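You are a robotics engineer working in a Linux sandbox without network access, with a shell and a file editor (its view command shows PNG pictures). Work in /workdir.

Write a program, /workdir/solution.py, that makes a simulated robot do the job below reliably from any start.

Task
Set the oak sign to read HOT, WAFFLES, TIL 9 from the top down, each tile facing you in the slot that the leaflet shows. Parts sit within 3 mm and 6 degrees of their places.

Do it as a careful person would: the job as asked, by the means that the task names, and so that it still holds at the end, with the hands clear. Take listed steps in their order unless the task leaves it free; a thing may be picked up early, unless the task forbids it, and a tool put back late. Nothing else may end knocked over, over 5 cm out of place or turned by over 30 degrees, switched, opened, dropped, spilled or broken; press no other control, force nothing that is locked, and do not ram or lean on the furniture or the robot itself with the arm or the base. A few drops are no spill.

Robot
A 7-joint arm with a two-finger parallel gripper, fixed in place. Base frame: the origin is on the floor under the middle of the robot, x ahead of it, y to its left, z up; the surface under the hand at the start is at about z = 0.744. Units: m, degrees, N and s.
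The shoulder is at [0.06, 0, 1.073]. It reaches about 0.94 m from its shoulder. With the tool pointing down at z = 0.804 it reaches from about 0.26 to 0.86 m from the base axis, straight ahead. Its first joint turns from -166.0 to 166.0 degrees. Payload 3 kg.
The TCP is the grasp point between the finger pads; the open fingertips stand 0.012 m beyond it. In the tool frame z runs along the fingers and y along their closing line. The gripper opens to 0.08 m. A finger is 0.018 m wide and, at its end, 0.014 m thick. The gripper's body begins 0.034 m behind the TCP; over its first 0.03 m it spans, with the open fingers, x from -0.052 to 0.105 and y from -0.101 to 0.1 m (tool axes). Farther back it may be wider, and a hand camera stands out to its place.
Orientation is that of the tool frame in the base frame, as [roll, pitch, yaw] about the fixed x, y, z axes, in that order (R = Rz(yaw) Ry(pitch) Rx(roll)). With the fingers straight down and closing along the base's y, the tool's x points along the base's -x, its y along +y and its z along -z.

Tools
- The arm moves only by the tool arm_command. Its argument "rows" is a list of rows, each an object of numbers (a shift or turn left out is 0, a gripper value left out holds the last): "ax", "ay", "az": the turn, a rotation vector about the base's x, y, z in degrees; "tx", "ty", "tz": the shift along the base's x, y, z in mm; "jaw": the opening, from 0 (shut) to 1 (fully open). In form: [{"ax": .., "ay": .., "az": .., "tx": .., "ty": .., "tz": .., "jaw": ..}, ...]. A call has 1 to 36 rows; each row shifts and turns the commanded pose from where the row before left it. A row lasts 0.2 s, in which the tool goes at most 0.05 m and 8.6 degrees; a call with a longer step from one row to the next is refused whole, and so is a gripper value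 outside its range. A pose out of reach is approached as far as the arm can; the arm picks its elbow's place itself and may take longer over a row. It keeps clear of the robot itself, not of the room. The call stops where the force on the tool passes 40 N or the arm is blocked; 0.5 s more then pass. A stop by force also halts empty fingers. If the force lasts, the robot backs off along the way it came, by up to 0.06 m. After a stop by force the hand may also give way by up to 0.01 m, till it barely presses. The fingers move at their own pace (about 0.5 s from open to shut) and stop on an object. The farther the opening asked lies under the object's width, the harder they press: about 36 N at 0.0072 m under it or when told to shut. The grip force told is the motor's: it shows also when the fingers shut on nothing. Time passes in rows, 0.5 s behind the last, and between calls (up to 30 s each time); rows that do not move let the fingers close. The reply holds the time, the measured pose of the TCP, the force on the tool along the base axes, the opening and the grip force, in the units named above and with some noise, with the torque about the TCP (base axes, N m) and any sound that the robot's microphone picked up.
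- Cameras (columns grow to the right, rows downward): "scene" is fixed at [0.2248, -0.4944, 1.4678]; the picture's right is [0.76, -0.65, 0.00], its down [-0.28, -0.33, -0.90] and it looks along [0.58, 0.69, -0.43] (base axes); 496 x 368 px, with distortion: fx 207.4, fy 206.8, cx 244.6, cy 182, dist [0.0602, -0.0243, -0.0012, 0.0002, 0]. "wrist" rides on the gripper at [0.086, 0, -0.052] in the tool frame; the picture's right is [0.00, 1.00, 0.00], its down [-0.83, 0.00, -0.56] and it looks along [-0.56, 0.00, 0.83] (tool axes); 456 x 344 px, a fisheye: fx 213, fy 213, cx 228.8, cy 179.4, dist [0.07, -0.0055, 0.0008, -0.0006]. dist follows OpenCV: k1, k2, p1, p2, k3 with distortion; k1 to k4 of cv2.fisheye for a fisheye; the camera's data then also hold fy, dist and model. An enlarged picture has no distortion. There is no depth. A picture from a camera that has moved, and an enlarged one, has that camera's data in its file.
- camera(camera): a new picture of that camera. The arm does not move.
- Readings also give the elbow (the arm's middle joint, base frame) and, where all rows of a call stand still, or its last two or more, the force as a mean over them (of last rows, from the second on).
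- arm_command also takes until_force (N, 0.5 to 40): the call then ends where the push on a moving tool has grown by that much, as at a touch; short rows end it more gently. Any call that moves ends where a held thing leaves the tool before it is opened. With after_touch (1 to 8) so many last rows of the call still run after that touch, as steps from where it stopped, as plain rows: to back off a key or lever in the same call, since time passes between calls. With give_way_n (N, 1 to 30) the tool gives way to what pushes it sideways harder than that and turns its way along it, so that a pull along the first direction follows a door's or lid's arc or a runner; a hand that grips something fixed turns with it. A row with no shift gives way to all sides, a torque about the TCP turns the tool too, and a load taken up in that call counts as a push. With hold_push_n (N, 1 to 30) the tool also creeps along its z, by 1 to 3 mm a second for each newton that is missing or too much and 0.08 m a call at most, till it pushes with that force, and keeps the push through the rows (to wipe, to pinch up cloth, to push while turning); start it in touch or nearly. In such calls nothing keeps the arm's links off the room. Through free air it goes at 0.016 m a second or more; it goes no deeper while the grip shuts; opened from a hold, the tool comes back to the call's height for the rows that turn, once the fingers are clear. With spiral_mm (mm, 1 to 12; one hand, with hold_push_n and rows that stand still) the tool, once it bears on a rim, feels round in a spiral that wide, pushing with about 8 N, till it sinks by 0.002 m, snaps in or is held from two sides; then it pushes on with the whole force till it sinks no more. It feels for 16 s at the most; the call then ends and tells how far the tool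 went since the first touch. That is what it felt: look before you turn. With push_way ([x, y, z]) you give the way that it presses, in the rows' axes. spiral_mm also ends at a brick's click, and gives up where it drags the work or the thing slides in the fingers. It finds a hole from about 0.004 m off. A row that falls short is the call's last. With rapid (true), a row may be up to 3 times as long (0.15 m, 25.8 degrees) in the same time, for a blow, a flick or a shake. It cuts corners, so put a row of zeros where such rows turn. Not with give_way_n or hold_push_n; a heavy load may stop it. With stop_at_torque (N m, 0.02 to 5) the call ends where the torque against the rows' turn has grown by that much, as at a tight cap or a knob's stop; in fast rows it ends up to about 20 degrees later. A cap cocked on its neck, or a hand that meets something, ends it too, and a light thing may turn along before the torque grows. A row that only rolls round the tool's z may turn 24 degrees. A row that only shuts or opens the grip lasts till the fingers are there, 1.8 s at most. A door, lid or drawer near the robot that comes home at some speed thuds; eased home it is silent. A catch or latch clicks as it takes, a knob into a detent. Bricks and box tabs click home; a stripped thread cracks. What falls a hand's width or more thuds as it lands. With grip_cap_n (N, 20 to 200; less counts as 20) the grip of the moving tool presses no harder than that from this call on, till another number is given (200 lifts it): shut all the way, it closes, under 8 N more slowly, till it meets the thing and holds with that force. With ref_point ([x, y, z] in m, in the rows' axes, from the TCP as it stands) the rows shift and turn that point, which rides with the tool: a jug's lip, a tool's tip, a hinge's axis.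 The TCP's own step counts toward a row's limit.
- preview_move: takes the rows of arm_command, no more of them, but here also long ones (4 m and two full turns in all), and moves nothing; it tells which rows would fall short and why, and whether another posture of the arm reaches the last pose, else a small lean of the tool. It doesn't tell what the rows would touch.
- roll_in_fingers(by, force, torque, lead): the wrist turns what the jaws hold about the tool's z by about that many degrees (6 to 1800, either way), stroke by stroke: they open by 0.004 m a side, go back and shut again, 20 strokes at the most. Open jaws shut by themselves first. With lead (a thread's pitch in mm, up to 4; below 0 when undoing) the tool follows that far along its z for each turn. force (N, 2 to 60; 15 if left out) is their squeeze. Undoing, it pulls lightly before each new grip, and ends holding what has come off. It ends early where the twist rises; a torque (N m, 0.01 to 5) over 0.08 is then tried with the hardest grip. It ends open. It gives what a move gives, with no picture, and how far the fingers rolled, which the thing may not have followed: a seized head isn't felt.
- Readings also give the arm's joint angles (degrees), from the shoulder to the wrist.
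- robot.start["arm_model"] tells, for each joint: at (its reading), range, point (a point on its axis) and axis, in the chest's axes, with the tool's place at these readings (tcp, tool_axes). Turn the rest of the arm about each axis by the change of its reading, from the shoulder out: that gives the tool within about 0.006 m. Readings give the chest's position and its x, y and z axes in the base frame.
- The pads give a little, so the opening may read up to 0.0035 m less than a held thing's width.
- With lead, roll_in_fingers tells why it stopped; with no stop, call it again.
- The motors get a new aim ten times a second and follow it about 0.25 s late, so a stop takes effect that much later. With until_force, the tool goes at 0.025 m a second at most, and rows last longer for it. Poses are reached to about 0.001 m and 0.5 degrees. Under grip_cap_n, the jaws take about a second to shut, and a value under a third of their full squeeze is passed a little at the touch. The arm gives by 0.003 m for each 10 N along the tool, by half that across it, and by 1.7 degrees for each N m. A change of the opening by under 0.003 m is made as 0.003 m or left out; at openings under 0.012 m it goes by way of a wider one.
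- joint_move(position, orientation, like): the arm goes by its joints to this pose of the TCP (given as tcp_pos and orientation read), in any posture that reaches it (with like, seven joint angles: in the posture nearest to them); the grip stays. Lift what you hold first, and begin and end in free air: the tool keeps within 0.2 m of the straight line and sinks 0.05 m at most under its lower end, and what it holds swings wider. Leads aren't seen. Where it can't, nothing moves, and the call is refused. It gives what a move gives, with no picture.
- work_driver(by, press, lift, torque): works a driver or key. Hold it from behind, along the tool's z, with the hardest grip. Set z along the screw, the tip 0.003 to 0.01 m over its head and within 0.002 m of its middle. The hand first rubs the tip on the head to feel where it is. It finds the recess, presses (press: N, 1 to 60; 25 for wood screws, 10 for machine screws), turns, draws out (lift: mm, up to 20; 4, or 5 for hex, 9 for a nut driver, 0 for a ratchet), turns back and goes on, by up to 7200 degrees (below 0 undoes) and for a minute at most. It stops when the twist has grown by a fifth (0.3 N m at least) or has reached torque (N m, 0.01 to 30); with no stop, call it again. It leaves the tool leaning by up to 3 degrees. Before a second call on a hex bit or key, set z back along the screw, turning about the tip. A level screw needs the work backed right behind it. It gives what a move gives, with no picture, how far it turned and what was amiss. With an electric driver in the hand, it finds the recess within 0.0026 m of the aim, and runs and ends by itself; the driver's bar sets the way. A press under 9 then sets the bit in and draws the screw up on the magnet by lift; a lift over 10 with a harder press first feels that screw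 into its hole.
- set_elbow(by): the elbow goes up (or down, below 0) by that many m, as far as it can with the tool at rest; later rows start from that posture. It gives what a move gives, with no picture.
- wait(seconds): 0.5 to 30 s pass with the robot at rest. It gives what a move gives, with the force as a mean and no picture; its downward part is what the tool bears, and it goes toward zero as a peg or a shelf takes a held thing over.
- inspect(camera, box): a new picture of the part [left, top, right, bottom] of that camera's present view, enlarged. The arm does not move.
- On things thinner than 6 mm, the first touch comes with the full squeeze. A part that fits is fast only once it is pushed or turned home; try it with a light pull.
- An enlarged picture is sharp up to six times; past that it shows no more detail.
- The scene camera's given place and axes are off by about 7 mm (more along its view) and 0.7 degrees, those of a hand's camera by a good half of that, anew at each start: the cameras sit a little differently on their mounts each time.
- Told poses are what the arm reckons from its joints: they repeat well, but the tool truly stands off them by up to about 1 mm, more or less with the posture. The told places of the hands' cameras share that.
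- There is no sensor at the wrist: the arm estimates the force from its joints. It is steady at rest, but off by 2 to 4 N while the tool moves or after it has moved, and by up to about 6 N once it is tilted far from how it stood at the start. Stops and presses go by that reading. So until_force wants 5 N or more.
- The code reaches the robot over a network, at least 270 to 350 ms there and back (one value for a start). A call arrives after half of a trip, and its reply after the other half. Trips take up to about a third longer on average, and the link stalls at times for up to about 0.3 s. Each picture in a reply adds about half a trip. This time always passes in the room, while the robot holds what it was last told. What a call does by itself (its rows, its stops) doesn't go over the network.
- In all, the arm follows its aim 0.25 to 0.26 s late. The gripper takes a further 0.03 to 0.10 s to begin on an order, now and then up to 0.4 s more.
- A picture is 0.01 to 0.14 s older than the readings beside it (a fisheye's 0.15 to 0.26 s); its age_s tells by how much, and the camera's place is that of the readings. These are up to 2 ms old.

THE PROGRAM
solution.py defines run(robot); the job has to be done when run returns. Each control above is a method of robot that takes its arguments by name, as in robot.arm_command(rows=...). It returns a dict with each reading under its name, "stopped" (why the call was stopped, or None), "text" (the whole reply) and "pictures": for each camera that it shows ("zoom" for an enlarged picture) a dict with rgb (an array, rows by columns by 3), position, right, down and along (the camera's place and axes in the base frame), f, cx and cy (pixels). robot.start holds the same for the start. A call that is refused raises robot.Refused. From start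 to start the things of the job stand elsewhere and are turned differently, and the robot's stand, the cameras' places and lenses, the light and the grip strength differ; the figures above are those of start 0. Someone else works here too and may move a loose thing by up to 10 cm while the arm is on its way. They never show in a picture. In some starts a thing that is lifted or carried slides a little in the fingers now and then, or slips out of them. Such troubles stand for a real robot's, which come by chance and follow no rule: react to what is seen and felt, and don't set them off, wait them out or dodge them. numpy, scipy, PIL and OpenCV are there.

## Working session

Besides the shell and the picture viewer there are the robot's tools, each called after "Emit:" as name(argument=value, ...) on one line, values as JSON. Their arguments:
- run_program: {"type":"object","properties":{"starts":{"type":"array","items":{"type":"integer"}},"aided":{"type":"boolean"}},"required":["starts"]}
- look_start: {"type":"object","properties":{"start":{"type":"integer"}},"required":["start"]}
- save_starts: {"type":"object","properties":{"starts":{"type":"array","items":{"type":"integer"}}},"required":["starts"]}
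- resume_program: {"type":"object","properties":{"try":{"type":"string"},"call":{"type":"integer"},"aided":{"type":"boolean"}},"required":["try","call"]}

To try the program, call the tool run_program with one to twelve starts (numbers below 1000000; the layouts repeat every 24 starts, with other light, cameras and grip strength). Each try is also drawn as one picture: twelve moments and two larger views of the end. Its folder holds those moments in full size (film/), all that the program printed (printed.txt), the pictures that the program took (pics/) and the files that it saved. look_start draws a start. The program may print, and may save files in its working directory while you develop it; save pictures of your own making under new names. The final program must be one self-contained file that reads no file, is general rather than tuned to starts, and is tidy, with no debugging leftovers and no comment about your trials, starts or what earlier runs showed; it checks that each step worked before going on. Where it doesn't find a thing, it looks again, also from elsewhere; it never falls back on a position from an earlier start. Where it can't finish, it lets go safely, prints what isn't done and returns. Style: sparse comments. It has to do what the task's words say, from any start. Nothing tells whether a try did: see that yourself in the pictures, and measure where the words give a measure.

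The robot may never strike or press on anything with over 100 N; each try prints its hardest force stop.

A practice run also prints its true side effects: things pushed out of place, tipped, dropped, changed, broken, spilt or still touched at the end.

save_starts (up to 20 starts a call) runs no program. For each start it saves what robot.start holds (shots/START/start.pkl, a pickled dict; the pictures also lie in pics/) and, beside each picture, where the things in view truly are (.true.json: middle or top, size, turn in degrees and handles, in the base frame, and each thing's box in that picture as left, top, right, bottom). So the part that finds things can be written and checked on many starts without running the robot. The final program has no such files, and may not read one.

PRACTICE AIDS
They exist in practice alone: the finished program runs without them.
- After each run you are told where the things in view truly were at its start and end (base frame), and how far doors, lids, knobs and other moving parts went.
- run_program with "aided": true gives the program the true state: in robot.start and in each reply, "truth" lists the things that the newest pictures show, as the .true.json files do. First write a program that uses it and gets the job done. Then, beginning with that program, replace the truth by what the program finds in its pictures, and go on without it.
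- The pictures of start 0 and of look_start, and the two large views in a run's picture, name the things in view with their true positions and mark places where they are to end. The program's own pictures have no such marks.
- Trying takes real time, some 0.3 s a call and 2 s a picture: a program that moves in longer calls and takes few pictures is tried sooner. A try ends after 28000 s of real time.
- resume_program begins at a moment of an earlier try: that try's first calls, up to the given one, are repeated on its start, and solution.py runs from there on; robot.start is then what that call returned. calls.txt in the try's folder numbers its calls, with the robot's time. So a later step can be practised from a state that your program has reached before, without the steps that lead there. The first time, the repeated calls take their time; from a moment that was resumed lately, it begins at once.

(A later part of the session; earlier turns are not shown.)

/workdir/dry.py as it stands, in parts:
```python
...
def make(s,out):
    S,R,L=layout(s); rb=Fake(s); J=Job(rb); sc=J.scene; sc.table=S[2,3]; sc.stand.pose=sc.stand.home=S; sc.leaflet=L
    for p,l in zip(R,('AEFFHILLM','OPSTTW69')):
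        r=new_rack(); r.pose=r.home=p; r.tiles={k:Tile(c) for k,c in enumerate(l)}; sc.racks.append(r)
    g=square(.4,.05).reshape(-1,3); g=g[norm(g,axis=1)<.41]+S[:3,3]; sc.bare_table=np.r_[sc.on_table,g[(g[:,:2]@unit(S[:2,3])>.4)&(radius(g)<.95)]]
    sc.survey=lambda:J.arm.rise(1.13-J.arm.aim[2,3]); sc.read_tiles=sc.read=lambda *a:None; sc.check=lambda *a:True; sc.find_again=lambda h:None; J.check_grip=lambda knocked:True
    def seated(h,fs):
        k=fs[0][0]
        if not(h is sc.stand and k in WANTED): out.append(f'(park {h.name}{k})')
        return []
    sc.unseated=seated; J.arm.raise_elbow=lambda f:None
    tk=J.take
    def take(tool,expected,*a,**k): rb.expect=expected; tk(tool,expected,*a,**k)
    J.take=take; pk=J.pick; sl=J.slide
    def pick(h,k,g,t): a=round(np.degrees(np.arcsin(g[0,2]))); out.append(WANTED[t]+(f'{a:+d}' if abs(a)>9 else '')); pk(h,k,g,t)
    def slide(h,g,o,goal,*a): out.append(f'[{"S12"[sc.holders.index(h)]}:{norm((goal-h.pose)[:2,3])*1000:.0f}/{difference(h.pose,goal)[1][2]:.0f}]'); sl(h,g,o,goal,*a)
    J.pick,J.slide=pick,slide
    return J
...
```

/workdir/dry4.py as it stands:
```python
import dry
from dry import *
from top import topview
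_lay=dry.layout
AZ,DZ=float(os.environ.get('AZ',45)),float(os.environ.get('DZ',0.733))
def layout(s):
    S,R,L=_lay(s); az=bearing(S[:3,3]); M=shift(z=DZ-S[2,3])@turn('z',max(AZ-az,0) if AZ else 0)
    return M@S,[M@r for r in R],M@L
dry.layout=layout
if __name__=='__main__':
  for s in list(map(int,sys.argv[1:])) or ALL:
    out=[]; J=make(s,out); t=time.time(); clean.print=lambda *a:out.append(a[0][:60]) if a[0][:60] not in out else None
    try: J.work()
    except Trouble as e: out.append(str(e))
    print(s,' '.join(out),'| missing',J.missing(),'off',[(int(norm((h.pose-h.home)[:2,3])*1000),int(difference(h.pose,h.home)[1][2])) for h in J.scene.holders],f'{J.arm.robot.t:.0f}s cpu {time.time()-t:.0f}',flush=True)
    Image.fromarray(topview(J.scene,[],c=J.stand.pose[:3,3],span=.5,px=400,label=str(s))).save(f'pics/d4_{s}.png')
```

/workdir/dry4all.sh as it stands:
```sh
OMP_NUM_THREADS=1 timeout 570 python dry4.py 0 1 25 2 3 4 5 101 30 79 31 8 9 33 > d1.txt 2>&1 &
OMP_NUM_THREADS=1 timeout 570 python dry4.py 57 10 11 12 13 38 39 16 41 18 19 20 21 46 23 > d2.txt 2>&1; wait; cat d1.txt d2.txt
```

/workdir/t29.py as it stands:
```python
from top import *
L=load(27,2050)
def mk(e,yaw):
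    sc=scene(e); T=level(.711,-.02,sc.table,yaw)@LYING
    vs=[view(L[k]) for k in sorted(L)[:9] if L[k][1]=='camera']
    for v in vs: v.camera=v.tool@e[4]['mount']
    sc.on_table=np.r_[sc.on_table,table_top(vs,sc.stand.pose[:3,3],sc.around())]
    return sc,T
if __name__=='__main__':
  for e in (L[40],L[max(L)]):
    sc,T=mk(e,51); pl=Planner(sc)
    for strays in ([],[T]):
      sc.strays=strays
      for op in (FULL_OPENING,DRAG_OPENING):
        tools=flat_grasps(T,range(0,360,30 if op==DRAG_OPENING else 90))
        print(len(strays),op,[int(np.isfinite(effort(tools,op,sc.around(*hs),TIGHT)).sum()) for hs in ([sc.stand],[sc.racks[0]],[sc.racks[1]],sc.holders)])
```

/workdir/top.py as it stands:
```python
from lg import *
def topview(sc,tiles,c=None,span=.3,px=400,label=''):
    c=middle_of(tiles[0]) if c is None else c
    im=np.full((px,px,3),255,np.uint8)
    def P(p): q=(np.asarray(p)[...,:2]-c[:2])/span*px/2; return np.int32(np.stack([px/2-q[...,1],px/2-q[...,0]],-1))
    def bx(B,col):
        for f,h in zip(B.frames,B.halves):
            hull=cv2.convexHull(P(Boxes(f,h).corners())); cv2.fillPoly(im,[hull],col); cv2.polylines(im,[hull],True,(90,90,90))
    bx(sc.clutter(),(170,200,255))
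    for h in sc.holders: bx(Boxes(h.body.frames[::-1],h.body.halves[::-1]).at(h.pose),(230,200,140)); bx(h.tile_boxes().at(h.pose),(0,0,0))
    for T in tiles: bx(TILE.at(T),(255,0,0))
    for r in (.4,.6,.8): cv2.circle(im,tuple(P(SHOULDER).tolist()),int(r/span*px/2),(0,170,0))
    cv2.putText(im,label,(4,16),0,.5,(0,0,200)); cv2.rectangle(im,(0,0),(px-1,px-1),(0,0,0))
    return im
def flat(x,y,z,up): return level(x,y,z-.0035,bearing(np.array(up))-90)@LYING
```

```bash
cd /workdir && sed -i 's/sc\.on_table/sc.bare_table/g' dry.py t29.py; AZ=0 bash dry4all.sh | cut -c1-250
```

```text
0 [1:120/0] H T O L F A E W F S L [1:121/0] I 9 T | missing [] off [(0, 0), (0, 0), (0, 0)] 381s cpu 14
1 H O T A E F S F W L I L T 9 | missing [] off [(0, 0), (0, 0), (0, 0)] 288s cpu 9
25 H O T A E F F L S W I L T 9 | missing [] off [(0, 0), (0, 0), (0, 0)] 287s cpu 9
2 [1:128/0] H T O L F A E F W S L [1:129/0] I 9 T | missing [] off [(0, 0), (0, 0), (0, 0)] 395s cpu 12
3 [S:54/0] [2:54/21] T H O L W F A S E F 9 T L I [2:55/-21] [S:56/0] | missing [] off [(2, 0), (0, 0), (0, 0)] 366s cpu 15
4 [S:61/0] O [1:109/0] H T A E F F L S W L I T 9 [1:110/-0] [S:64/0] | missing [] off [(2, 0), (0, 0), (0, 0)] 350s cpu 15
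5 [1:109/0] H O T A E F F S L W I L T 9 [1:110/-0] | missing [] off [(0, 0), (0, 0), (0, 0)] 347s cpu 11
101 [S:103/0] [2:101/0] T O H W S L F A E F 9 T L I [2:101/0] [S:106/-0] | missing [] off [(2, 0), (0, 0), (0, 0)] 387s cpu 18
30 [S:65/0] [2:117/0] T [1:75/0] H O L W F S A E F [2:47/-21] 9 L [2:132/21] T [1:76/0] I [S:67/0] | missing [] off [(2, 0), (0, 0), (11, 0)] 431s cpu 20
79 [S:109/9] [1:175/0] [1:42/0] H O T A F L E F S W L [1:189/0] [1:35/0] I-23 (park rack0) I 9 T [S:112/-9] | missing [] off [(2, 0), (0, 0), (0, 0)] 445s cpu 24
31 H O T A E F S+16 F W L I L T 9 | missing [] off [(0, 0), (0, 0), (0, 0)] 310s cpu 10
8 [1:87/0] H T O L F A E F W S L [1:88/-0] I 9 T | missing [] off [(0, 0), (0, 0), (0, 0)] 350s cpu 14
9 O H T A E F F S L W I L T 9 | missing [] off [(0, 0), (0, 0), (0, 0)] 317s cpu 10
33 [S:87/0] [1:75/0] H T O L F W A S E F L 9 I T [1:76/0] [S:90/-0] | missing [] off [(2, 0), (0, 0), (0, 0)] 419s cpu 15
57 [1:54/0] H O T A E F F L S W I L T 9 [1:55/-0] | missing [] off [(0, 0), (0, 0), (0, 0)] 346s cpu 13
10 T H O L W F A S+16 E F 9 L T I | missing [] off [(0, 0), (0, 0), (0, 0)] 406s cpu 8
11 [1:81/0] H [2:30/0] T O L W F S F A E L 9 [1:81/0] I T [2:31/-0] | missing [] off [(0, 0), (0, 0), (0, 0)] 413s cpu 13
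12 [S:49/-18] [2:30/-21] T H O L F W A E S F 9 L T I [2:30/21] [S:51/19] | missing [] off [(1, 0), (0, 0), (0, 0)] 361s cpu 13
13 O T H S F E W A F L T I 9 L | missing [] off [(0, 0), (0, 0), (0, 0)] 297s cpu 9
38 [S:85/0] [1:81/0] H T O L F A W E F S L 9 [1:81/0] I T [S:87/-0] | missing [] off [(2, 0), (0, 0), (0, 0)] 369s cpu 17
39 T H O W-16 L S F F E A 9 L T I | missing [] off [(0, 0), (0, 0), (0, 0)] 358s cpu 9
16 [S:48/-27] [2:62/-21] T [1:47/0] H O L W S+23 F F E A 9 L [2:62/21] T [1:48/0] I [S:50/28] | missing [] off [(1, 0), (0, 0), (0, 0)] 422s cpu 15
41 [S:65/0] [2:75/0] T [1:67/0] H O L F W A S E F 9 L T I [2:76/0] [1:68/0] [S:67/-0] | missing [] off [(2, 0), (0, 0), (0, 0)] 407s cpu 17
18 [S:24/-27] [2:91/0] T [1:81/0] H O L F W A S+23 E F 9 L T I [2:92/0] [1:81/0] [S:25/28] | missing [] off [(1, -1), (0, 0), (0, 0)] 433s cpu 14
19 [1:85/0] H [2:47/0] T O L F W-16 A E F S L 9 [1:86/0] I T [2:48/0] | missing [] off [(0, 0), (0, 0), (0, 0)] 380s cpu 16
20 T H O L F W A S E F 9 L T I | missing [] off [(0, 0), (0, 0), (0, 0)] 336s cpu 10
21 [1:90/0] H O T A F E L F S W L I T 9 [1:91/-0] | missing [] off [(0, 0), (0, 0), (0, 0)] 322s cpu 12
46 [S:80/-0] T H O-23 L W F S A E F 9 L T I [S:83/-0] | missing [] off [(2, 0), (0, 0), (0, 0)] 487s cpu 15
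23 [S:85/0] H T O L F W A S E F L 9 I T [S:87/-0] | missing [] off [(2, 0), (0, 0), (0, 0)] 390s cpu 13
```

Emit:
run_program(starts=[600001,600027,600053,600079,600105,600131,600157,600183,600209,600235,600261,600287], aided=false)

```text
start 600001: the program ran to its end; ended at 449 s after 239 calls; force stops 0; side effects: none; picture: runs/032_start600001/film.png
truly, at the start (base frame, m): oak sign stand middle [0.316, 0.494, 0.795], turned -92.0 degrees; letter a tile middle [0.077, 0.808, 0.778], turned -31.0 degrees; letter e tile middle [0.125, 0.779, 0.778], turned -31.0 degrees; letter f tile middle [0.173, 0.75, 0.778], turned -31.0 degrees; letter f tile middle [0.041, 0.748, 0.778], turned -31.0 degrees; letter h tile middle [0.089, 0.719, 0.778], turned -31.0 degrees; letter i tile middle [0.137, 0.69, 0.778], turned -31.0 degrees; letter l tile middle [0.005, 0.688, 0.778], turned -31.0 degrees; letter l tile middle [0.053, 0.659, 0.778], turned -31.0 degrees; letter o tile middle [0.563, 0.395, 0.778], turned -44.0 degrees; letter s tile middle [0.643, 0.317, 0.778], turned -44.0 degrees; letter t tile middle [0.514, 0.345, 0.778], turned -44.0 degrees; letter t tile middle [0.554, 0.306, 0.778], turned -44.0 degrees; letter w tile middle [0.594, 0.267, 0.778], turned -44.0 degrees; number nine tile middle [0.505, 0.256, 0.778], turned -44.0 degrees; letter m tile middle [0.101, 0.63, 0.778], turned -31.0 degrees
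truly, at the end (base frame, m): oak sign stand middle [0.316, 0.494, 0.795], turned -92.0 degrees; letter a tile middle [0.307, 0.582, 0.822], turned -92.0 degrees; letter e tile middle [0.301, 0.406, 0.822], turned -92.0 degrees; letter f tile middle [0.305, 0.538, 0.822], turned -92.0 degrees; letter f tile middle [0.304, 0.494, 0.822], turned -92.0 degrees; letter h tile middle [0.355, 0.537, 0.864], turned -92.0 degrees; letter i tile middle [0.256, 0.54, 0.78], turned -92.0 degrees; letter l tile middle [0.302, 0.45, 0.822], turned -92.0 degrees; letter l tile middle [0.254, 0.496, 0.78], turned -92.0 degrees; letter o tile middle [0.354, 0.492, 0.864], turned -91.0 degrees; letter s tile middle [0.3, 0.362, 0.822], turned -92.0 degrees; letter t tile middle [0.257, 0.584, 0.78], turned -92.0 degrees; letter t tile middle [0.352, 0.448, 0.864], turned -92.0 degrees; letter w tile middle [0.308, 0.626, 0.822], turned -92.0 degrees; number nine tile middle [0.251, 0.408, 0.78], turned -92.0 degrees; letter m tile middle [0.101, 0.63, 0.778], turned -31.0 degrees

start 600027: the program ran to its end; ended at 1002 s after 470 calls; force stops 1, the hardest at 40 N; side effects: none; picture: runs/032_start600027/film.png
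truly, at the start (base frame, m): oak sign stand middle [0.57, 0.518, 0.791], turned 105.0 degrees; letter a tile middle [0.74, 0.11, 0.774], turned 161.0 degrees; letter e tile middle [0.687, 0.128, 0.774], turned 161.0 degrees; letter f tile middle [0.634, 0.146, 0.774], turned 161.0 degrees; letter f tile middle [0.763, 0.176, 0.774], turned 161.0 degrees; letter h tile middle [0.71, 0.194, 0.774], turned 161.0 degrees; letter i tile middle [0.657, 0.212, 0.774], turned 161.0 degrees; letter l tile middle [0.786, 0.242, 0.774], turned 161.0 degrees; letter l tile middle [0.733, 0.26, 0.774], turned 161.0 degrees; letter o tile middle [0.325, 0.618, 0.774], turned 158.0 degrees; letter s tile middle [0.221, 0.66, 0.774], turned 158.0 degrees; letter t tile middle [0.351, 0.683, 0.774], turned 158.0 degrees; letter t tile middle [0.299, 0.704, 0.774], turned 158.0 degrees; letter w tile middle [0.247, 0.725, 0.774], turned 158.0 degrees; number nine tile middle [0.325, 0.769, 0.774], turned 158.0 degrees; letter m tile middle [0.68, 0.279, 0.774], turned 161.0 degrees
truly, at the end (base frame, m): oak sign stand middle [0.56, 0.501, 0.791], turned 106.0 degrees; letter a tile middle [0.595, 0.42, 0.818], turned 106.0 degrees; letter e tile middle [0.548, 0.59, 0.818], turned 106.0 degrees; letter f tile middle [0.572, 0.505, 0.818], turned 106.0 degrees; letter f tile middle [0.584, 0.463, 0.818], turned 106.0 degrees; letter h tile middle [0.536, 0.449, 0.86], turned 106.0 degrees; letter i tile middle [0.632, 0.476, 0.776], turned 106.0 degrees; letter l tile middle [0.56, 0.547, 0.818], turned 106.0 degrees; letter l tile middle [0.62, 0.519, 0.776], turned 106.0 degrees; letter o tile middle [0.524, 0.491, 0.86], turned 106.0 degrees; letter s tile middle [0.536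, 0.632, 0.818], turned 106.0 degrees; letter t tile middle [0.644, 0.434, 0.776], turned 106.0 degrees; letter t tile middle [0.512, 0.533, 0.86], turned 106.0 degrees; letter w tile middle [0.607, 0.378, 0.818], turned 106.0 degrees; number nine tile middle [0.597, 0.603, 0.776], turned 106.0 degrees; number six tile middle [0.378, 0.749, 0.774], turned 157.0 degrees
Trying again: a tile slipped out of the fingers.
Trying again: a tile slipped out of the fingers.

start 600053: the program ran to its end; ended at 1122 s after 496 calls; force stops 0; side effects: none; picture: runs/032_start600053/film.png
truly, at the start (base frame, m): oak sign stand middle [0.409, 0.336, 0.797], turned 73.0 degrees; letter a tile middle [0.276, 0.827, 0.781], turned -32.0 degrees; letter e tile middle [0.324, 0.797, 0.781], turned -32.0 degrees; letter f tile middle [0.371, 0.768, 0.781], turned -32.0 degrees; letter f tile middle [0.239, 0.768, 0.781], turned -32.0 degrees; letter h tile middle [0.286, 0.738, 0.781], turned -32.0 degrees; letter i tile middle [0.334, 0.708, 0.781], turned -32.0 degrees; letter l tile middle [0.202, 0.709, 0.781], turned -32.0 degrees; letter l tile middle [0.249, 0.679, 0.781], turned -32.0 degrees; letter o tile middle [0.636, 0.293, 0.781], turned -21.0 degrees; letter s tile middle [0.741, 0.253, 0.781], turned -21.0 degrees; letter t tile middle [0.611, 0.228, 0.781], turned -21.0 degrees; letter t tile middle [0.663, 0.208, 0.781], turned -21.0 degrees; letter w tile middle [0.716, 0.188, 0.781], turned -21.0 degrees; number nine tile middle [0.638, 0.142, 0.781], turned -21.0 degrees; letter m tile middle [0.297, 0.649, 0.781], turned -32.0 degrees
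truly, at the end (base frame, m): oak sign stand middle [0.409, 0.336, 0.797], turned 73.0 degrees; letter a tile middle [0.394, 0.249, 0.825], turned 72.0 degrees; letter e tile middle [0.446, 0.417, 0.825], turned 73.0 degrees; letter f tile middle [0.407, 0.29, 0.825], turned 72.0 degrees; letter f tile middle [0.42, 0.333, 0.825], turned 73.0 degrees; letter h tile middle [0.36, 0.306, 0.867], turned 72.0 degrees; letter i tile middle [0.455, 0.276, 0.783], turned 73.0 degrees; letter l tile middle [0.434, 0.375, 0.825], turned 73.0 degrees; letter l tile middle [0.468, 0.318, 0.783], turned 73.0 degrees; letter o tile middle [0.373, 0.348, 0.867], turned 73.0 degrees; letter s tile middle [0.459, 0.459, 0.825], turned 73.0 degrees; letter t tile middle [0.442, 0.234, 0.783], turned 73.0 degrees; letter t tile middle [0.386, 0.389, 0.867], turned 73.0 degrees; letter w tile middle [0.381, 0.207, 0.825], turned 73.0 degrees; number nine tile middle [0.494, 0.402, 0.783], turned 73.0 degrees; letter p tile middle [0.689, 0.273, 0.781], turned -21.0 degrees
Trying again: a tile slipped out of the fingers.
Trying again: a tile slipped out of the fingers.
Trying again: a tile slipped out of the fingers.
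Trying again: a tile slipped out of the fingers.

start 600079: the program ran to its end; ended at 477 s after 243 calls; force stops 0; side effects: none; picture: runs/032_start600079/film.png
truly, at the start (base frame, m): oak sign stand middle [0.526, 0.52, 0.782], turned 42.0 degrees; letter a tile middle [0.333, 0.74, 0.766], turned -37.0 degrees; letter e tile middle [0.378, 0.706, 0.766], turned -37.0 degrees; letter f tile middle [0.423, 0.673, 0.766], turned -37.0 degrees; letter f tile middle [0.291, 0.684, 0.766], turned -37.0 degrees; letter h tile middle [0.336, 0.65, 0.766], turned -37.0 degrees; letter i tile middle [0.38, 0.617, 0.766], turned -37.0 degrees; letter l tile middle [0.249, 0.628, 0.766], turned -37.0 degrees; letter l tile middle [0.294, 0.594, 0.766], turned -37.0 degrees; letter o tile middle [0.658, 0.298, 0.766], turned -25.0 degrees; letter s tile middle [0.759, 0.251, 0.766], turned -25.0 degrees; letter t tile middle [0.628, 0.235, 0.766], turned -25.0 degrees; letter t tile middle [0.679, 0.211, 0.766], turned -25.0 degrees; letter w tile middle [0.73, 0.187, 0.766], turned -25.0 degrees; number nine tile middle [0.649, 0.148, 0.766], turned -25.0 degrees; letter m tile middle [0.338, 0.561, 0.766], turned -37.0 degrees
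truly, at the end (base frame, m): oak sign stand middle [0.526, 0.52, 0.782], turned 42.0 degrees; letter a tile middle [0.469, 0.453, 0.81], turned 42.0 degrees; letter e tile middle [0.6, 0.57, 0.81], turned 42.0 degrees; letter f tile middle [0.501, 0.482, 0.81], turned 42.0 degrees; letter f tile middle [0.535, 0.511, 0.81], turned 42.0 degrees; letter h tile middle [0.468, 0.52, 0.852], turned 42.0 degrees; letter i tile middle [0.535, 0.445, 0.768], turned 42.0 degrees; letter l tile middle [0.567, 0.54, 0.81], turned 42.0 degrees; letter l tile middle [0.568, 0.474, 0.768], turned 42.0 degrees; letter o tile middle [0.501, 0.549, 0.852], turned 42.0 degrees; letter s tile middle [0.633, 0.599, 0.81], turned 42.0 degrees; letter t tile middle [0.502, 0.415, 0.768], turned 42.0 degrees; letter t tile middle [0.534, 0.578, 0.852], turned 42.0 degrees; letter w tile middle [0.436, 0.423, 0.81], turned 42.0 degrees; number nine tile middle [0.633, 0.533, 0.768], turned 42.0 degrees; letter m tile middle [0.339, 0.561, 0.766], turned -37.0 degrees

start 600105: the program ran to its end; ended at 516 s after 256 calls; force stops 0; side effects: none; picture: runs/032_start600105/film.png
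truly, at the start (base frame, m): oak sign stand middle [0.411, 0.39, 0.79], turned 170.0 degrees; letter a tile middle [0.472, 0.717, 0.774], turned -63.0 degrees; letter e tile middle [0.497, 0.667, 0.774], turned -63.0 degrees; letter f tile middle [0.523, 0.617, 0.774], turned -63.0 degrees; letter f tile middle [0.409, 0.685, 0.774], turned -63.0 degrees; letter h tile middle [0.435, 0.635, 0.774], turned -63.0 degrees; letter i tile middle [0.46, 0.585, 0.774], turned -63.0 degrees; letter l tile middle [0.347, 0.653, 0.774], turned -63.0 degrees; letter l tile middle [0.372, 0.603, 0.774], turned -63.0 degrees; letter o tile middle [0.629, 0.163, 0.774], turned -112.0 degrees; letter s tile middle [0.587, 0.059, 0.774], turned -112.0 degrees; letter t tile middle [0.564, 0.189, 0.774], turned -112.0 degrees; letter t tile middle [0.543, 0.137, 0.774], turned -112.0 degrees; letter w tile middle [0.522, 0.085, 0.774], turned -112.0 degrees; number nine tile middle [0.479, 0.164, 0.774], turned -112.0 degrees; number six tile middle [0.499, 0.215, 0.774], turned -112.0 degrees
truly, at the end (base frame, m): oak sign stand middle [0.411, 0.39, 0.79], turned 170.0 degrees; letter a tile middle [0.499, 0.387, 0.818], turned 170.0 degrees; letter e tile middle [0.326, 0.417, 0.818], turned 170.0 degrees; letter f tile middle [0.456, 0.394, 0.818], turned 170.0 degrees; letter f tile middle [0.413, 0.402, 0.818], turned 170.0 degrees; letter h tile middle [0.447, 0.345, 0.86], turned 170.0 degrees; letter i tile middle [0.464, 0.444, 0.776], turned 170.0 degrees; letter l tile middle [0.369, 0.41, 0.818], turned 170.0 degrees; letter l tile middle [0.422, 0.452, 0.776], turned 170.0 degrees; letter o tile middle [0.404, 0.353, 0.86], turned 170.0 degrees; letter s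 tile middle [0.283, 0.424, 0.818], turned 170.0 degrees; letter t tile middle [0.361, 0.36, 0.86], turned 169.0 degrees; letter t tile middle [0.508, 0.436, 0.776], turned 170.0 degrees; letter w tile middle [0.543, 0.379, 0.818], turned 170.0 degrees; number nine tile middle [0.335, 0.466, 0.776], turned 170.0 degrees; number six tile middle [0.499, 0.215, 0.774], turned -112.0 degrees

start 600131: the program ran to its end; ended at 641 s after 307 calls; force stops 0; side effects: none; picture: runs/032_start600131/film.png
truly, at the start (base frame, m): oak sign stand middle [0.585, 0.46, 0.797], turned -21.0 degrees; letter a tile middle [0.752, 0.155, 0.78], turned 106.0 degrees; letter e tile middle [0.736, 0.208, 0.78], turned 106.0 degrees; letter f tile middle [0.721, 0.262, 0.78], turned 106.0 degrees; letter f tile middle [0.819, 0.174, 0.78], turned 106.0 degrees; letter h tile middle [0.803, 0.228, 0.78], turned 106.0 degrees; letter i tile middle [0.788, 0.282, 0.78], turned 106.0 degrees; letter l tile middle [0.886, 0.193, 0.78], turned 106.0 degrees; letter l tile middle [0.871, 0.247, 0.78], turned 106.0 degrees; letter o tile middle [0.348, 0.606, 0.78], turned 133.0 degrees; letter s tile middle [0.271, 0.687, 0.78], turned 133.0 degrees; letter t tile middle [0.399, 0.653, 0.78], turned 133.0 degrees; letter t tile middle [0.361, 0.694, 0.78], turned 133.0 degrees; letter w tile middle [0.322, 0.735, 0.78], turned 133.0 degrees; number nine tile middle [0.412, 0.742, 0.78], turned 133.0 degrees; waffle sign leaflet middle [0.242, 0.378, 0.877], turned 122.0 degrees
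truly, at the end (base frame, m): oak sign stand middle [0.585, 0.46, 0.797], turned -21.0 degrees; letter a tile middle [0.498, 0.482, 0.824], turned -22.0 degrees; letter e tile middle [0.662, 0.417, 0.824], turned -21.0 degrees; letter f tile middle [0.58, 0.449, 0.824], turned -21.0 degrees; letter f tile middle [0.54, 0.465, 0.824], turned -21.0 degrees; letter h tile middle [0.557, 0.512, 0.866], turned -21.0 degrees; letter i tile middle [0.521, 0.419, 0.782], turned -22.0 degrees; letter l tile middle [0.621, 0.433, 0.824], turned -21.0 degrees; letter l tile middle [0.562, 0.403, 0.782], turned -21.0 degrees; letter o tile middle [0.599, 0.496, 0.866], turned -21.0 degrees; letter s tile middle [0.703, 0.401, 0.824], turned -21.0 degrees; letter t tile middle [0.481, 0.435, 0.782], turned -22.0 degrees; letter t tile middle [0.639, 0.48, 0.866], turned -22.0 degrees; letter w tile middle [0.457, 0.497, 0.824], turned -21.0 degrees; number nine tile middle [0.644, 0.371, 0.782], turned -22.0 degrees; waffle sign leaflet middle [0.242, 0.378, 0.877], turned 122.0 degrees

start 600157: the program ran to its end; ended at 475 s after 236 calls; force stops 0; side effects: none; picture: runs/032_start600157/film.png
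truly, at the start (base frame, m): oak sign stand middle [0.522, 0.325, 0.791], turned -105.0 degrees; letter a tile middle [0.261, 0.635, 0.774], turned -12.0 degrees; letter e tile middle [0.315, 0.623, 0.774], turned -12.0 degrees; letter f tile middle [0.37, 0.611, 0.774], turned -12.0 degrees; letter f tile middle [0.246, 0.566, 0.774], turned -12.0 degrees; letter h tile middle [0.3, 0.555, 0.774], turned -12.0 degrees; letter i tile middle [0.355, 0.543, 0.774], turned -12.0 degrees; letter l tile middle [0.231, 0.498, 0.774], turned -12.0 degrees; letter l tile middle [0.286, 0.486, 0.774], turned -12.0 degrees; letter o tile middle [0.727, 0.196, 0.774], turned -58.0 degrees; letter s tile middle [0.788, 0.101, 0.774], turned -58.0 degrees; letter t tile middle [0.668, 0.158, 0.774], turned -58.0 degrees; letter t tile middle [0.699, 0.111, 0.774], turned -58.0 degrees; letter w tile middle [0.729, 0.064, 0.774], turned -58.0 degrees; number nine tile middle [0.639, 0.073, 0.774], turned -58.0 degrees; letter m tile middle [0.34, 0.474, 0.774], turned -12.0 degrees
truly, at the end (base frame, m): oak sign stand middle [0.522, 0.325, 0.791], turned -105.0 degrees; letter a tile middle [0.533, 0.413, 0.818], turned -105.0 degrees; letter e tile middle [0.487, 0.243, 0.818], turned -105.0 degrees; letter f tile middle [0.521, 0.371, 0.818], turned -105.0 degrees; letter f tile middle [0.51, 0.328, 0.818], turned -105.0 degrees; letter h tile middle [0.57, 0.358, 0.86], turned -105.0 degrees; letter i tile middle [0.473, 0.384, 0.776], turned -105.0 degrees; letter l tile middle [0.462, 0.341, 0.776], turned -105.0 degrees; letter l tile middle [0.499, 0.286, 0.818], turned -105.0 degrees; letter o tile middle [0.559, 0.315, 0.86], turned -105.0 degrees; letter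 s tile middle [0.476, 0.2, 0.818], turned -105.0 degrees; letter t tile middle [0.485, 0.426, 0.776], turned -105.0 degrees; letter t tile middle [0.547, 0.273, 0.86], turned -105.0 degrees; letter w tile middle [0.544, 0.456, 0.818], turned -105.0 degrees; number nine tile middle [0.439, 0.256, 0.776], turned -105.0 degrees; letter m tile middle [0.34, 0.474, 0.774], turned -12.0 degrees

start 600183: the program ran to its end; ended at 560 s after 265 calls; force stops 0; side effects: none; picture: runs/032_start600183/film.png
truly, at the start (base frame, m): oak sign stand middle [0.765, -0.115, 0.796], turned 176.0 degrees; letter a tile middle [0.453, -0.36, 0.78], turned 48.0 degrees; letter e tile middle [0.49, -0.319, 0.78], turned 48.0 degrees; letter f tile middle [0.528, -0.277, 0.78], turned 48.0 degrees; letter f tile middle [0.505, -0.407, 0.78], turned 48.0 degrees; letter h tile middle [0.542, -0.365, 0.78], turned 48.0 degrees; letter i tile middle [0.58, -0.324, 0.78], turned 48.0 degrees; letter l tile middle [0.557, -0.454, 0.78], turned 48.0 degrees; letter l tile middle [0.594, -0.412, 0.78], turned 48.0 degrees; letter o tile middle [0.616, 0.206, 0.78], turned 68.0 degrees; letter s tile middle [0.657, 0.31, 0.78], turned 68.0 degrees; letter t tile middle [0.681, 0.18, 0.78], turned 68.0 degrees; letter t tile middle [0.702, 0.232, 0.78], turned 68.0 degrees; letter w tile middle [0.723, 0.284, 0.78], turned 68.0 degrees; number nine tile middle [0.767, 0.206, 0.78], turned 68.0 degrees; tile holder middle [0.542, -0.365, 0.753], turned 48.0 degrees
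truly, at the end (base frame, m): oak sign stand middle [0.765, -0.115, 0.796], turned 176.0 degrees; letter a tile middle [0.853, -0.108, 0.824], turned 176.0 degrees; letter e tile middle [0.677, -0.098, 0.824], turned 176.0 degrees; letter f tile middle [0.766, -0.103, 0.824], turned 176.0 degrees; letter f tile middle [0.81, -0.106, 0.824], turned 176.0 degrees; letter h tile middle [0.806, -0.156, 0.866], turned 176.0 degrees; letter i tile middle [0.813, -0.056, 0.782], turned 176.0 degrees; letter l tile middle [0.769, -0.053, 0.782], turned 176.0 degrees; letter l tile middle [0.721, -0.1, 0.824], turned 176.0 degrees; letter o tile middle [0.762, -0.153, 0.866], turned 177.0 degrees; letter s tile middle [0.634, -0.095, 0.824], turned 176.0 degrees; letter t tile middle [0.856, -0.058, 0.782], turned 176.0 degrees; letter t tile middle [0.719, -0.15, 0.866], turned 176.0 degrees; letter w tile middle [0.897, -0.111, 0.824], turned 176.0 degrees; number nine tile middle [0.681, -0.048, 0.782], turned 176.0 degrees; number six tile middle [0.747, 0.154, 0.78], turned 68.0 degrees

start 600209: the program ran to its end; ended at 640 s after 313 calls; force stops 0; side effects: none; picture: runs/032_start600209/film.png
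truly, at the start (base frame, m): oak sign stand middle [0.673, 0.375, 0.791], turned 52.0 degrees; letter a tile middle [0.812, 0.085, 0.775], turned 156.0 degrees; letter e tile middle [0.761, 0.107, 0.775], turned 156.0 degrees; letter f tile middle [0.71, 0.13, 0.775], turned 156.0 degrees; letter f tile middle [0.841, 0.149, 0.775], turned 156.0 degrees; letter h tile middle [0.79, 0.171, 0.775], turned 156.0 degrees; letter i tile middle [0.739, 0.194, 0.775], turned 156.0 degrees; letter l tile middle [0.869, 0.213, 0.775], turned 156.0 degrees; letter l tile middle [0.818, 0.235, 0.775], turned 156.0 degrees; letter o tile middle [0.508, 0.539, 0.775], turned 136.0 degrees; letter s tile middle [0.427, 0.617, 0.775], turned 136.0 degrees; letter t tile middle [0.557, 0.59, 0.775], turned 136.0 degrees; letter t tile middle [0.516, 0.629, 0.775], turned 136.0 degrees; letter w tile middle [0.476, 0.667, 0.775], turned 136.0 degrees; number nine tile middle [0.564, 0.679, 0.775], turned 136.0 degrees; waffle sign leaflet middle [0.199, 0.412, 0.872], turned 133.0 degrees
truly, at the end (base frame, m): oak sign stand middle [0.667, 0.37, 0.791], turned 52.0 degrees; letter a tile middle [0.623, 0.293, 0.819], turned 52.0 degrees; letter e tile middle [0.73, 0.433, 0.819], turned 53.0 degrees; letter f tile middle [0.677, 0.363, 0.819], turned 53.0 degrees; letter f tile middle [0.65, 0.328, 0.819], turned 53.0 degrees; letter h tile middle [0.61, 0.358, 0.861], turned 52.0 degrees; letter i tile middle [0.69, 0.297, 0.777], turned 52.0 degrees; letter l tile middle [0.703, 0.398, 0.819], turned 53.0 degrees; letter l tile middle [0.717, 0.332, 0.777], turned 52.0 degrees; letter o tile middle [0.637, 0.393, 0.861], turned 52.0 degrees; letter s tile middle [0.757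, 0.468, 0.819], turned 53.0 degrees; letter t tile middle [0.663, 0.262, 0.777], turned 52.0 degrees; letter t tile middle [0.664, 0.427, 0.861], turned 53.0 degrees; letter w tile middle [0.596, 0.258, 0.819], turned 52.0 degrees; number nine tile middle [0.77, 0.402, 0.777], turned 52.0 degrees; letter m tile middle [0.769, 0.258, 0.775], turned 156.0 degrees

start 600235: the program ran to its end; ended at 597 s after 292 calls; force stops 0; side effects: none; picture: runs/032_start600235/film.png
truly, at the start (base frame, m): oak sign stand middle [0.609, 0.453, 0.792], turned -124.0 degrees; letter a tile middle [0.743, 0.184, 0.775], turned 116.0 degrees; letter e tile middle [0.719, 0.234, 0.775], turned 116.0 degrees; letter f tile middle [0.695, 0.285, 0.775], turned 116.0 degrees; letter f tile middle [0.806, 0.214, 0.775], turned 116.0 degrees; letter h tile middle [0.782, 0.264, 0.775], turned 116.0 degrees; letter i tile middle [0.758, 0.315, 0.775], turned 116.0 degrees; letter l tile middle [0.869, 0.244, 0.775], turned 116.0 degrees; letter l tile middle [0.845, 0.295, 0.775], turned 116.0 degrees; letter o tile middle [0.371, 0.595, 0.775], turned 151.0 degrees; letter s tile middle [0.273, 0.65, 0.775], turned 151.0 degrees; letter t tile middle [0.405, 0.656, 0.775], turned 151.0 degrees; letter t tile middle [0.356, 0.683, 0.775], turned 151.0 degrees; letter w tile middle [0.307, 0.711, 0.775], turned 151.0 degrees; number nine tile middle [0.391, 0.745, 0.775], turned 151.0 degrees; waffle sign leaflet middle [0.164, 0.419, 0.872], turned 130.0 degrees
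truly, at the end (base frame, m): oak sign stand middle [0.609, 0.453, 0.792], turned -124.0 degrees; letter a tile middle [0.648, 0.532, 0.819], turned -124.0 degrees; letter e tile middle [0.549, 0.387, 0.819], turned -124.0 degrees; letter f tile middle [0.598, 0.459, 0.819], turned -124.0 degrees; letter f tile middle [0.623, 0.496, 0.819], turned -124.0 degrees; letter h tile middle [0.664, 0.468, 0.861], turned -124.0 degrees; letter i tile middle [0.582, 0.524, 0.777], turned -124.0 degrees; letter l tile middle [0.574, 0.423, 0.819], turned -124.0 degrees; letter l tile middle [0.557, 0.487, 0.777], turned -124.0 degrees; letter o tile middle [0.64, 0.431, 0.861], turned -124.0 degrees; letter s tile middle [0.524, 0.35, 0.819], turned -124.0 degrees; letter t tile middle [0.606, 0.56, 0.777], turned -124.0 degrees; letter t tile middle [0.615, 0.396, 0.861], turned -124.0 degrees; letter w tile middle [0.672, 0.569, 0.819], turned -124.0 degrees; number nine tile middle [0.508, 0.415, 0.777], turned -124.0 degrees; waffle sign leaflet middle [0.164, 0.419, 0.872], turned 130.0 degrees

start 600261: the program ran to its end; ended at 507 s after 267 calls; force stops 0; side effects: none; picture: runs/032_start600261/film.png
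truly, at the start (base frame, m): oak sign stand middle [0.224, 0.63, 0.794], turned -114.0 degrees; letter a tile middle [0.044, 0.853, 0.778], turned -57.0 degrees; letter e tile middle [0.075, 0.806, 0.778], turned -57.0 degrees; letter f tile middle [0.105, 0.759, 0.778], turned -57.0 degrees; letter f tile middle [-0.014, 0.815, 0.778], turned -57.0 degrees; letter h tile middle [0.016, 0.768, 0.778], turned -57.0 degrees; letter i tile middle [0.047, 0.721, 0.778], turned -57.0 degrees; letter l tile middle [-0.073, 0.777, 0.778], turned -57.0 degrees; letter l tile middle [-0.043, 0.73, 0.778], turned -57.0 degrees; letter o tile middle [0.427, 0.523, 0.778], turned -24.0 degrees; letter s tile middle [0.529, 0.478, 0.778], turned -24.0 degrees; letter t tile middle [0.399, 0.459, 0.778], turned -24.0 degrees; letter t tile middle [0.45, 0.436, 0.778], turned -24.0 degrees; letter w tile middle [0.501, 0.414, 0.778], turned -24.0 degrees; number nine tile middle [0.421, 0.373, 0.778], turned -24.0 degrees; number six tile middle [0.37, 0.395, 0.778], turned -24.0 degrees
truly, at the end (base frame, m): oak sign stand middle [0.224, 0.63, 0.794], turned -114.0 degrees; letter a tile middle [0.249, 0.715, 0.822], turned -114.0 degrees; letter e tile middle [0.178, 0.554, 0.822], turned -113.0 degrees; letter f tile middle [0.213, 0.635, 0.822], turned -114.0 degrees; letter f tile middle [0.231, 0.675, 0.822], turned -114.0 degrees; letter h tile middle [0.277, 0.655, 0.864], turned -114.0 degrees; letter i tile middle [0.185, 0.695, 0.78], turned -114.0 degrees; letter l tile middle [0.195, 0.594, 0.822], turned -114.0 degrees; letter l tile middle [0.167, 0.654, 0.78], turned -113.0 degrees; letter o tile middle [0.259, 0.614, 0.864], turned -114.0 degrees;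 letter s tile middle [0.16, 0.513, 0.822], turned -114.0 degrees; letter t tile middle [0.203, 0.735, 0.78], turned -114.0 degrees; letter t tile middle [0.241, 0.574, 0.864], turned -114.0 degrees; letter w tile middle [0.267, 0.756, 0.822], turned -114.0 degrees; number nine tile middle [0.132, 0.574, 0.78], turned -113.0 degrees; letter m tile middle [-0.012, 0.684, 0.778], turned -57.0 degrees

start 600287: the program ran to its end; ended at 1256 s after 536 calls; force stops 0; side effects: none; picture: runs/032_start600287/film.png
truly, at the start (base frame, m): oak sign stand middle [0.817, -0.025, 0.8], turned 5.0 degrees; letter a tile middle [0.572, -0.319, 0.784], turned 87.0 degrees; letter e tile middle [0.575, -0.263, 0.784], turned 87.0 degrees; letter f tile middle [0.578, -0.207, 0.784], turned 87.0 degrees; letter f tile middle [0.642, -0.323, 0.784], turned 87.0 degrees; letter h tile middle [0.645, -0.267, 0.784], turned 87.0 degrees; letter i tile middle [0.648, -0.211, 0.784], turned 87.0 degrees; letter l tile middle [0.711, -0.327, 0.784], turned 87.0 degrees; letter l tile middle [0.715, -0.272, 0.784], turned 87.0 degrees; letter o tile middle [0.58, 0.139, 0.784], turned 78.0 degrees; letter s tile middle [0.603, 0.249, 0.784], turned 78.0 degrees; letter t tile middle [0.649, 0.125, 0.784], turned 78.0 degrees; letter t tile middle [0.66, 0.18, 0.784], turned 78.0 degrees; letter w tile middle [0.671, 0.235, 0.784], turned 78.0 degrees; number nine tile middle [0.729, 0.166, 0.784], turned 78.0 degrees
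truly, at the end (base frame, m): oak sign stand middle [0.8, -0.025, 0.8], turned 5.0 degrees; letter a tile middle [0.714, -0.045, 0.828], turned 5.0 degrees; letter e tile middle [0.889, -0.028, 0.828], turned 5.0 degrees; letter f tile middle [0.801, -0.037, 0.828], turned 6.0 degrees; letter f tile middle [0.758, -0.042, 0.828], turned 6.0 degrees; letter h tile middle [0.753, 0.008, 0.87], turned 5.0 degrees; letter i tile middle [0.763, -0.092, 0.786], turned 5.0 degrees; letter l tile middle [0.845, -0.033, 0.828], turned 5.0 degrees; letter l tile middle [0.807, -0.087, 0.786], turned 5.0 degrees; letter o tile middle [0.796, 0.012, 0.87], turned 5.0 degrees; letter s tile middle [0.932, -0.024, 0.828], turned 5.0 degrees; letter t tile middle [0.719, -0.096, 0.786], turned 5.0 degrees; letter t tile middle [0.84, 0.016, 0.87], turned 6.0 degrees; letter w tile middle [0.67, -0.05, 0.828], turned 5.0 degrees; number nine tile middle [0.894, -0.079, 0.786], turned 6.0 degrees; letter m tile middle [0.718, -0.216, 0.784], turned 87.0 degrees
Trying again: a tile slipped out of the fingers.
Trying again: a tile slipped out of the fingers.
Trying again: a tile slipped out of the fingers.
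Trying again: a tile slipped out of the fingers.
```

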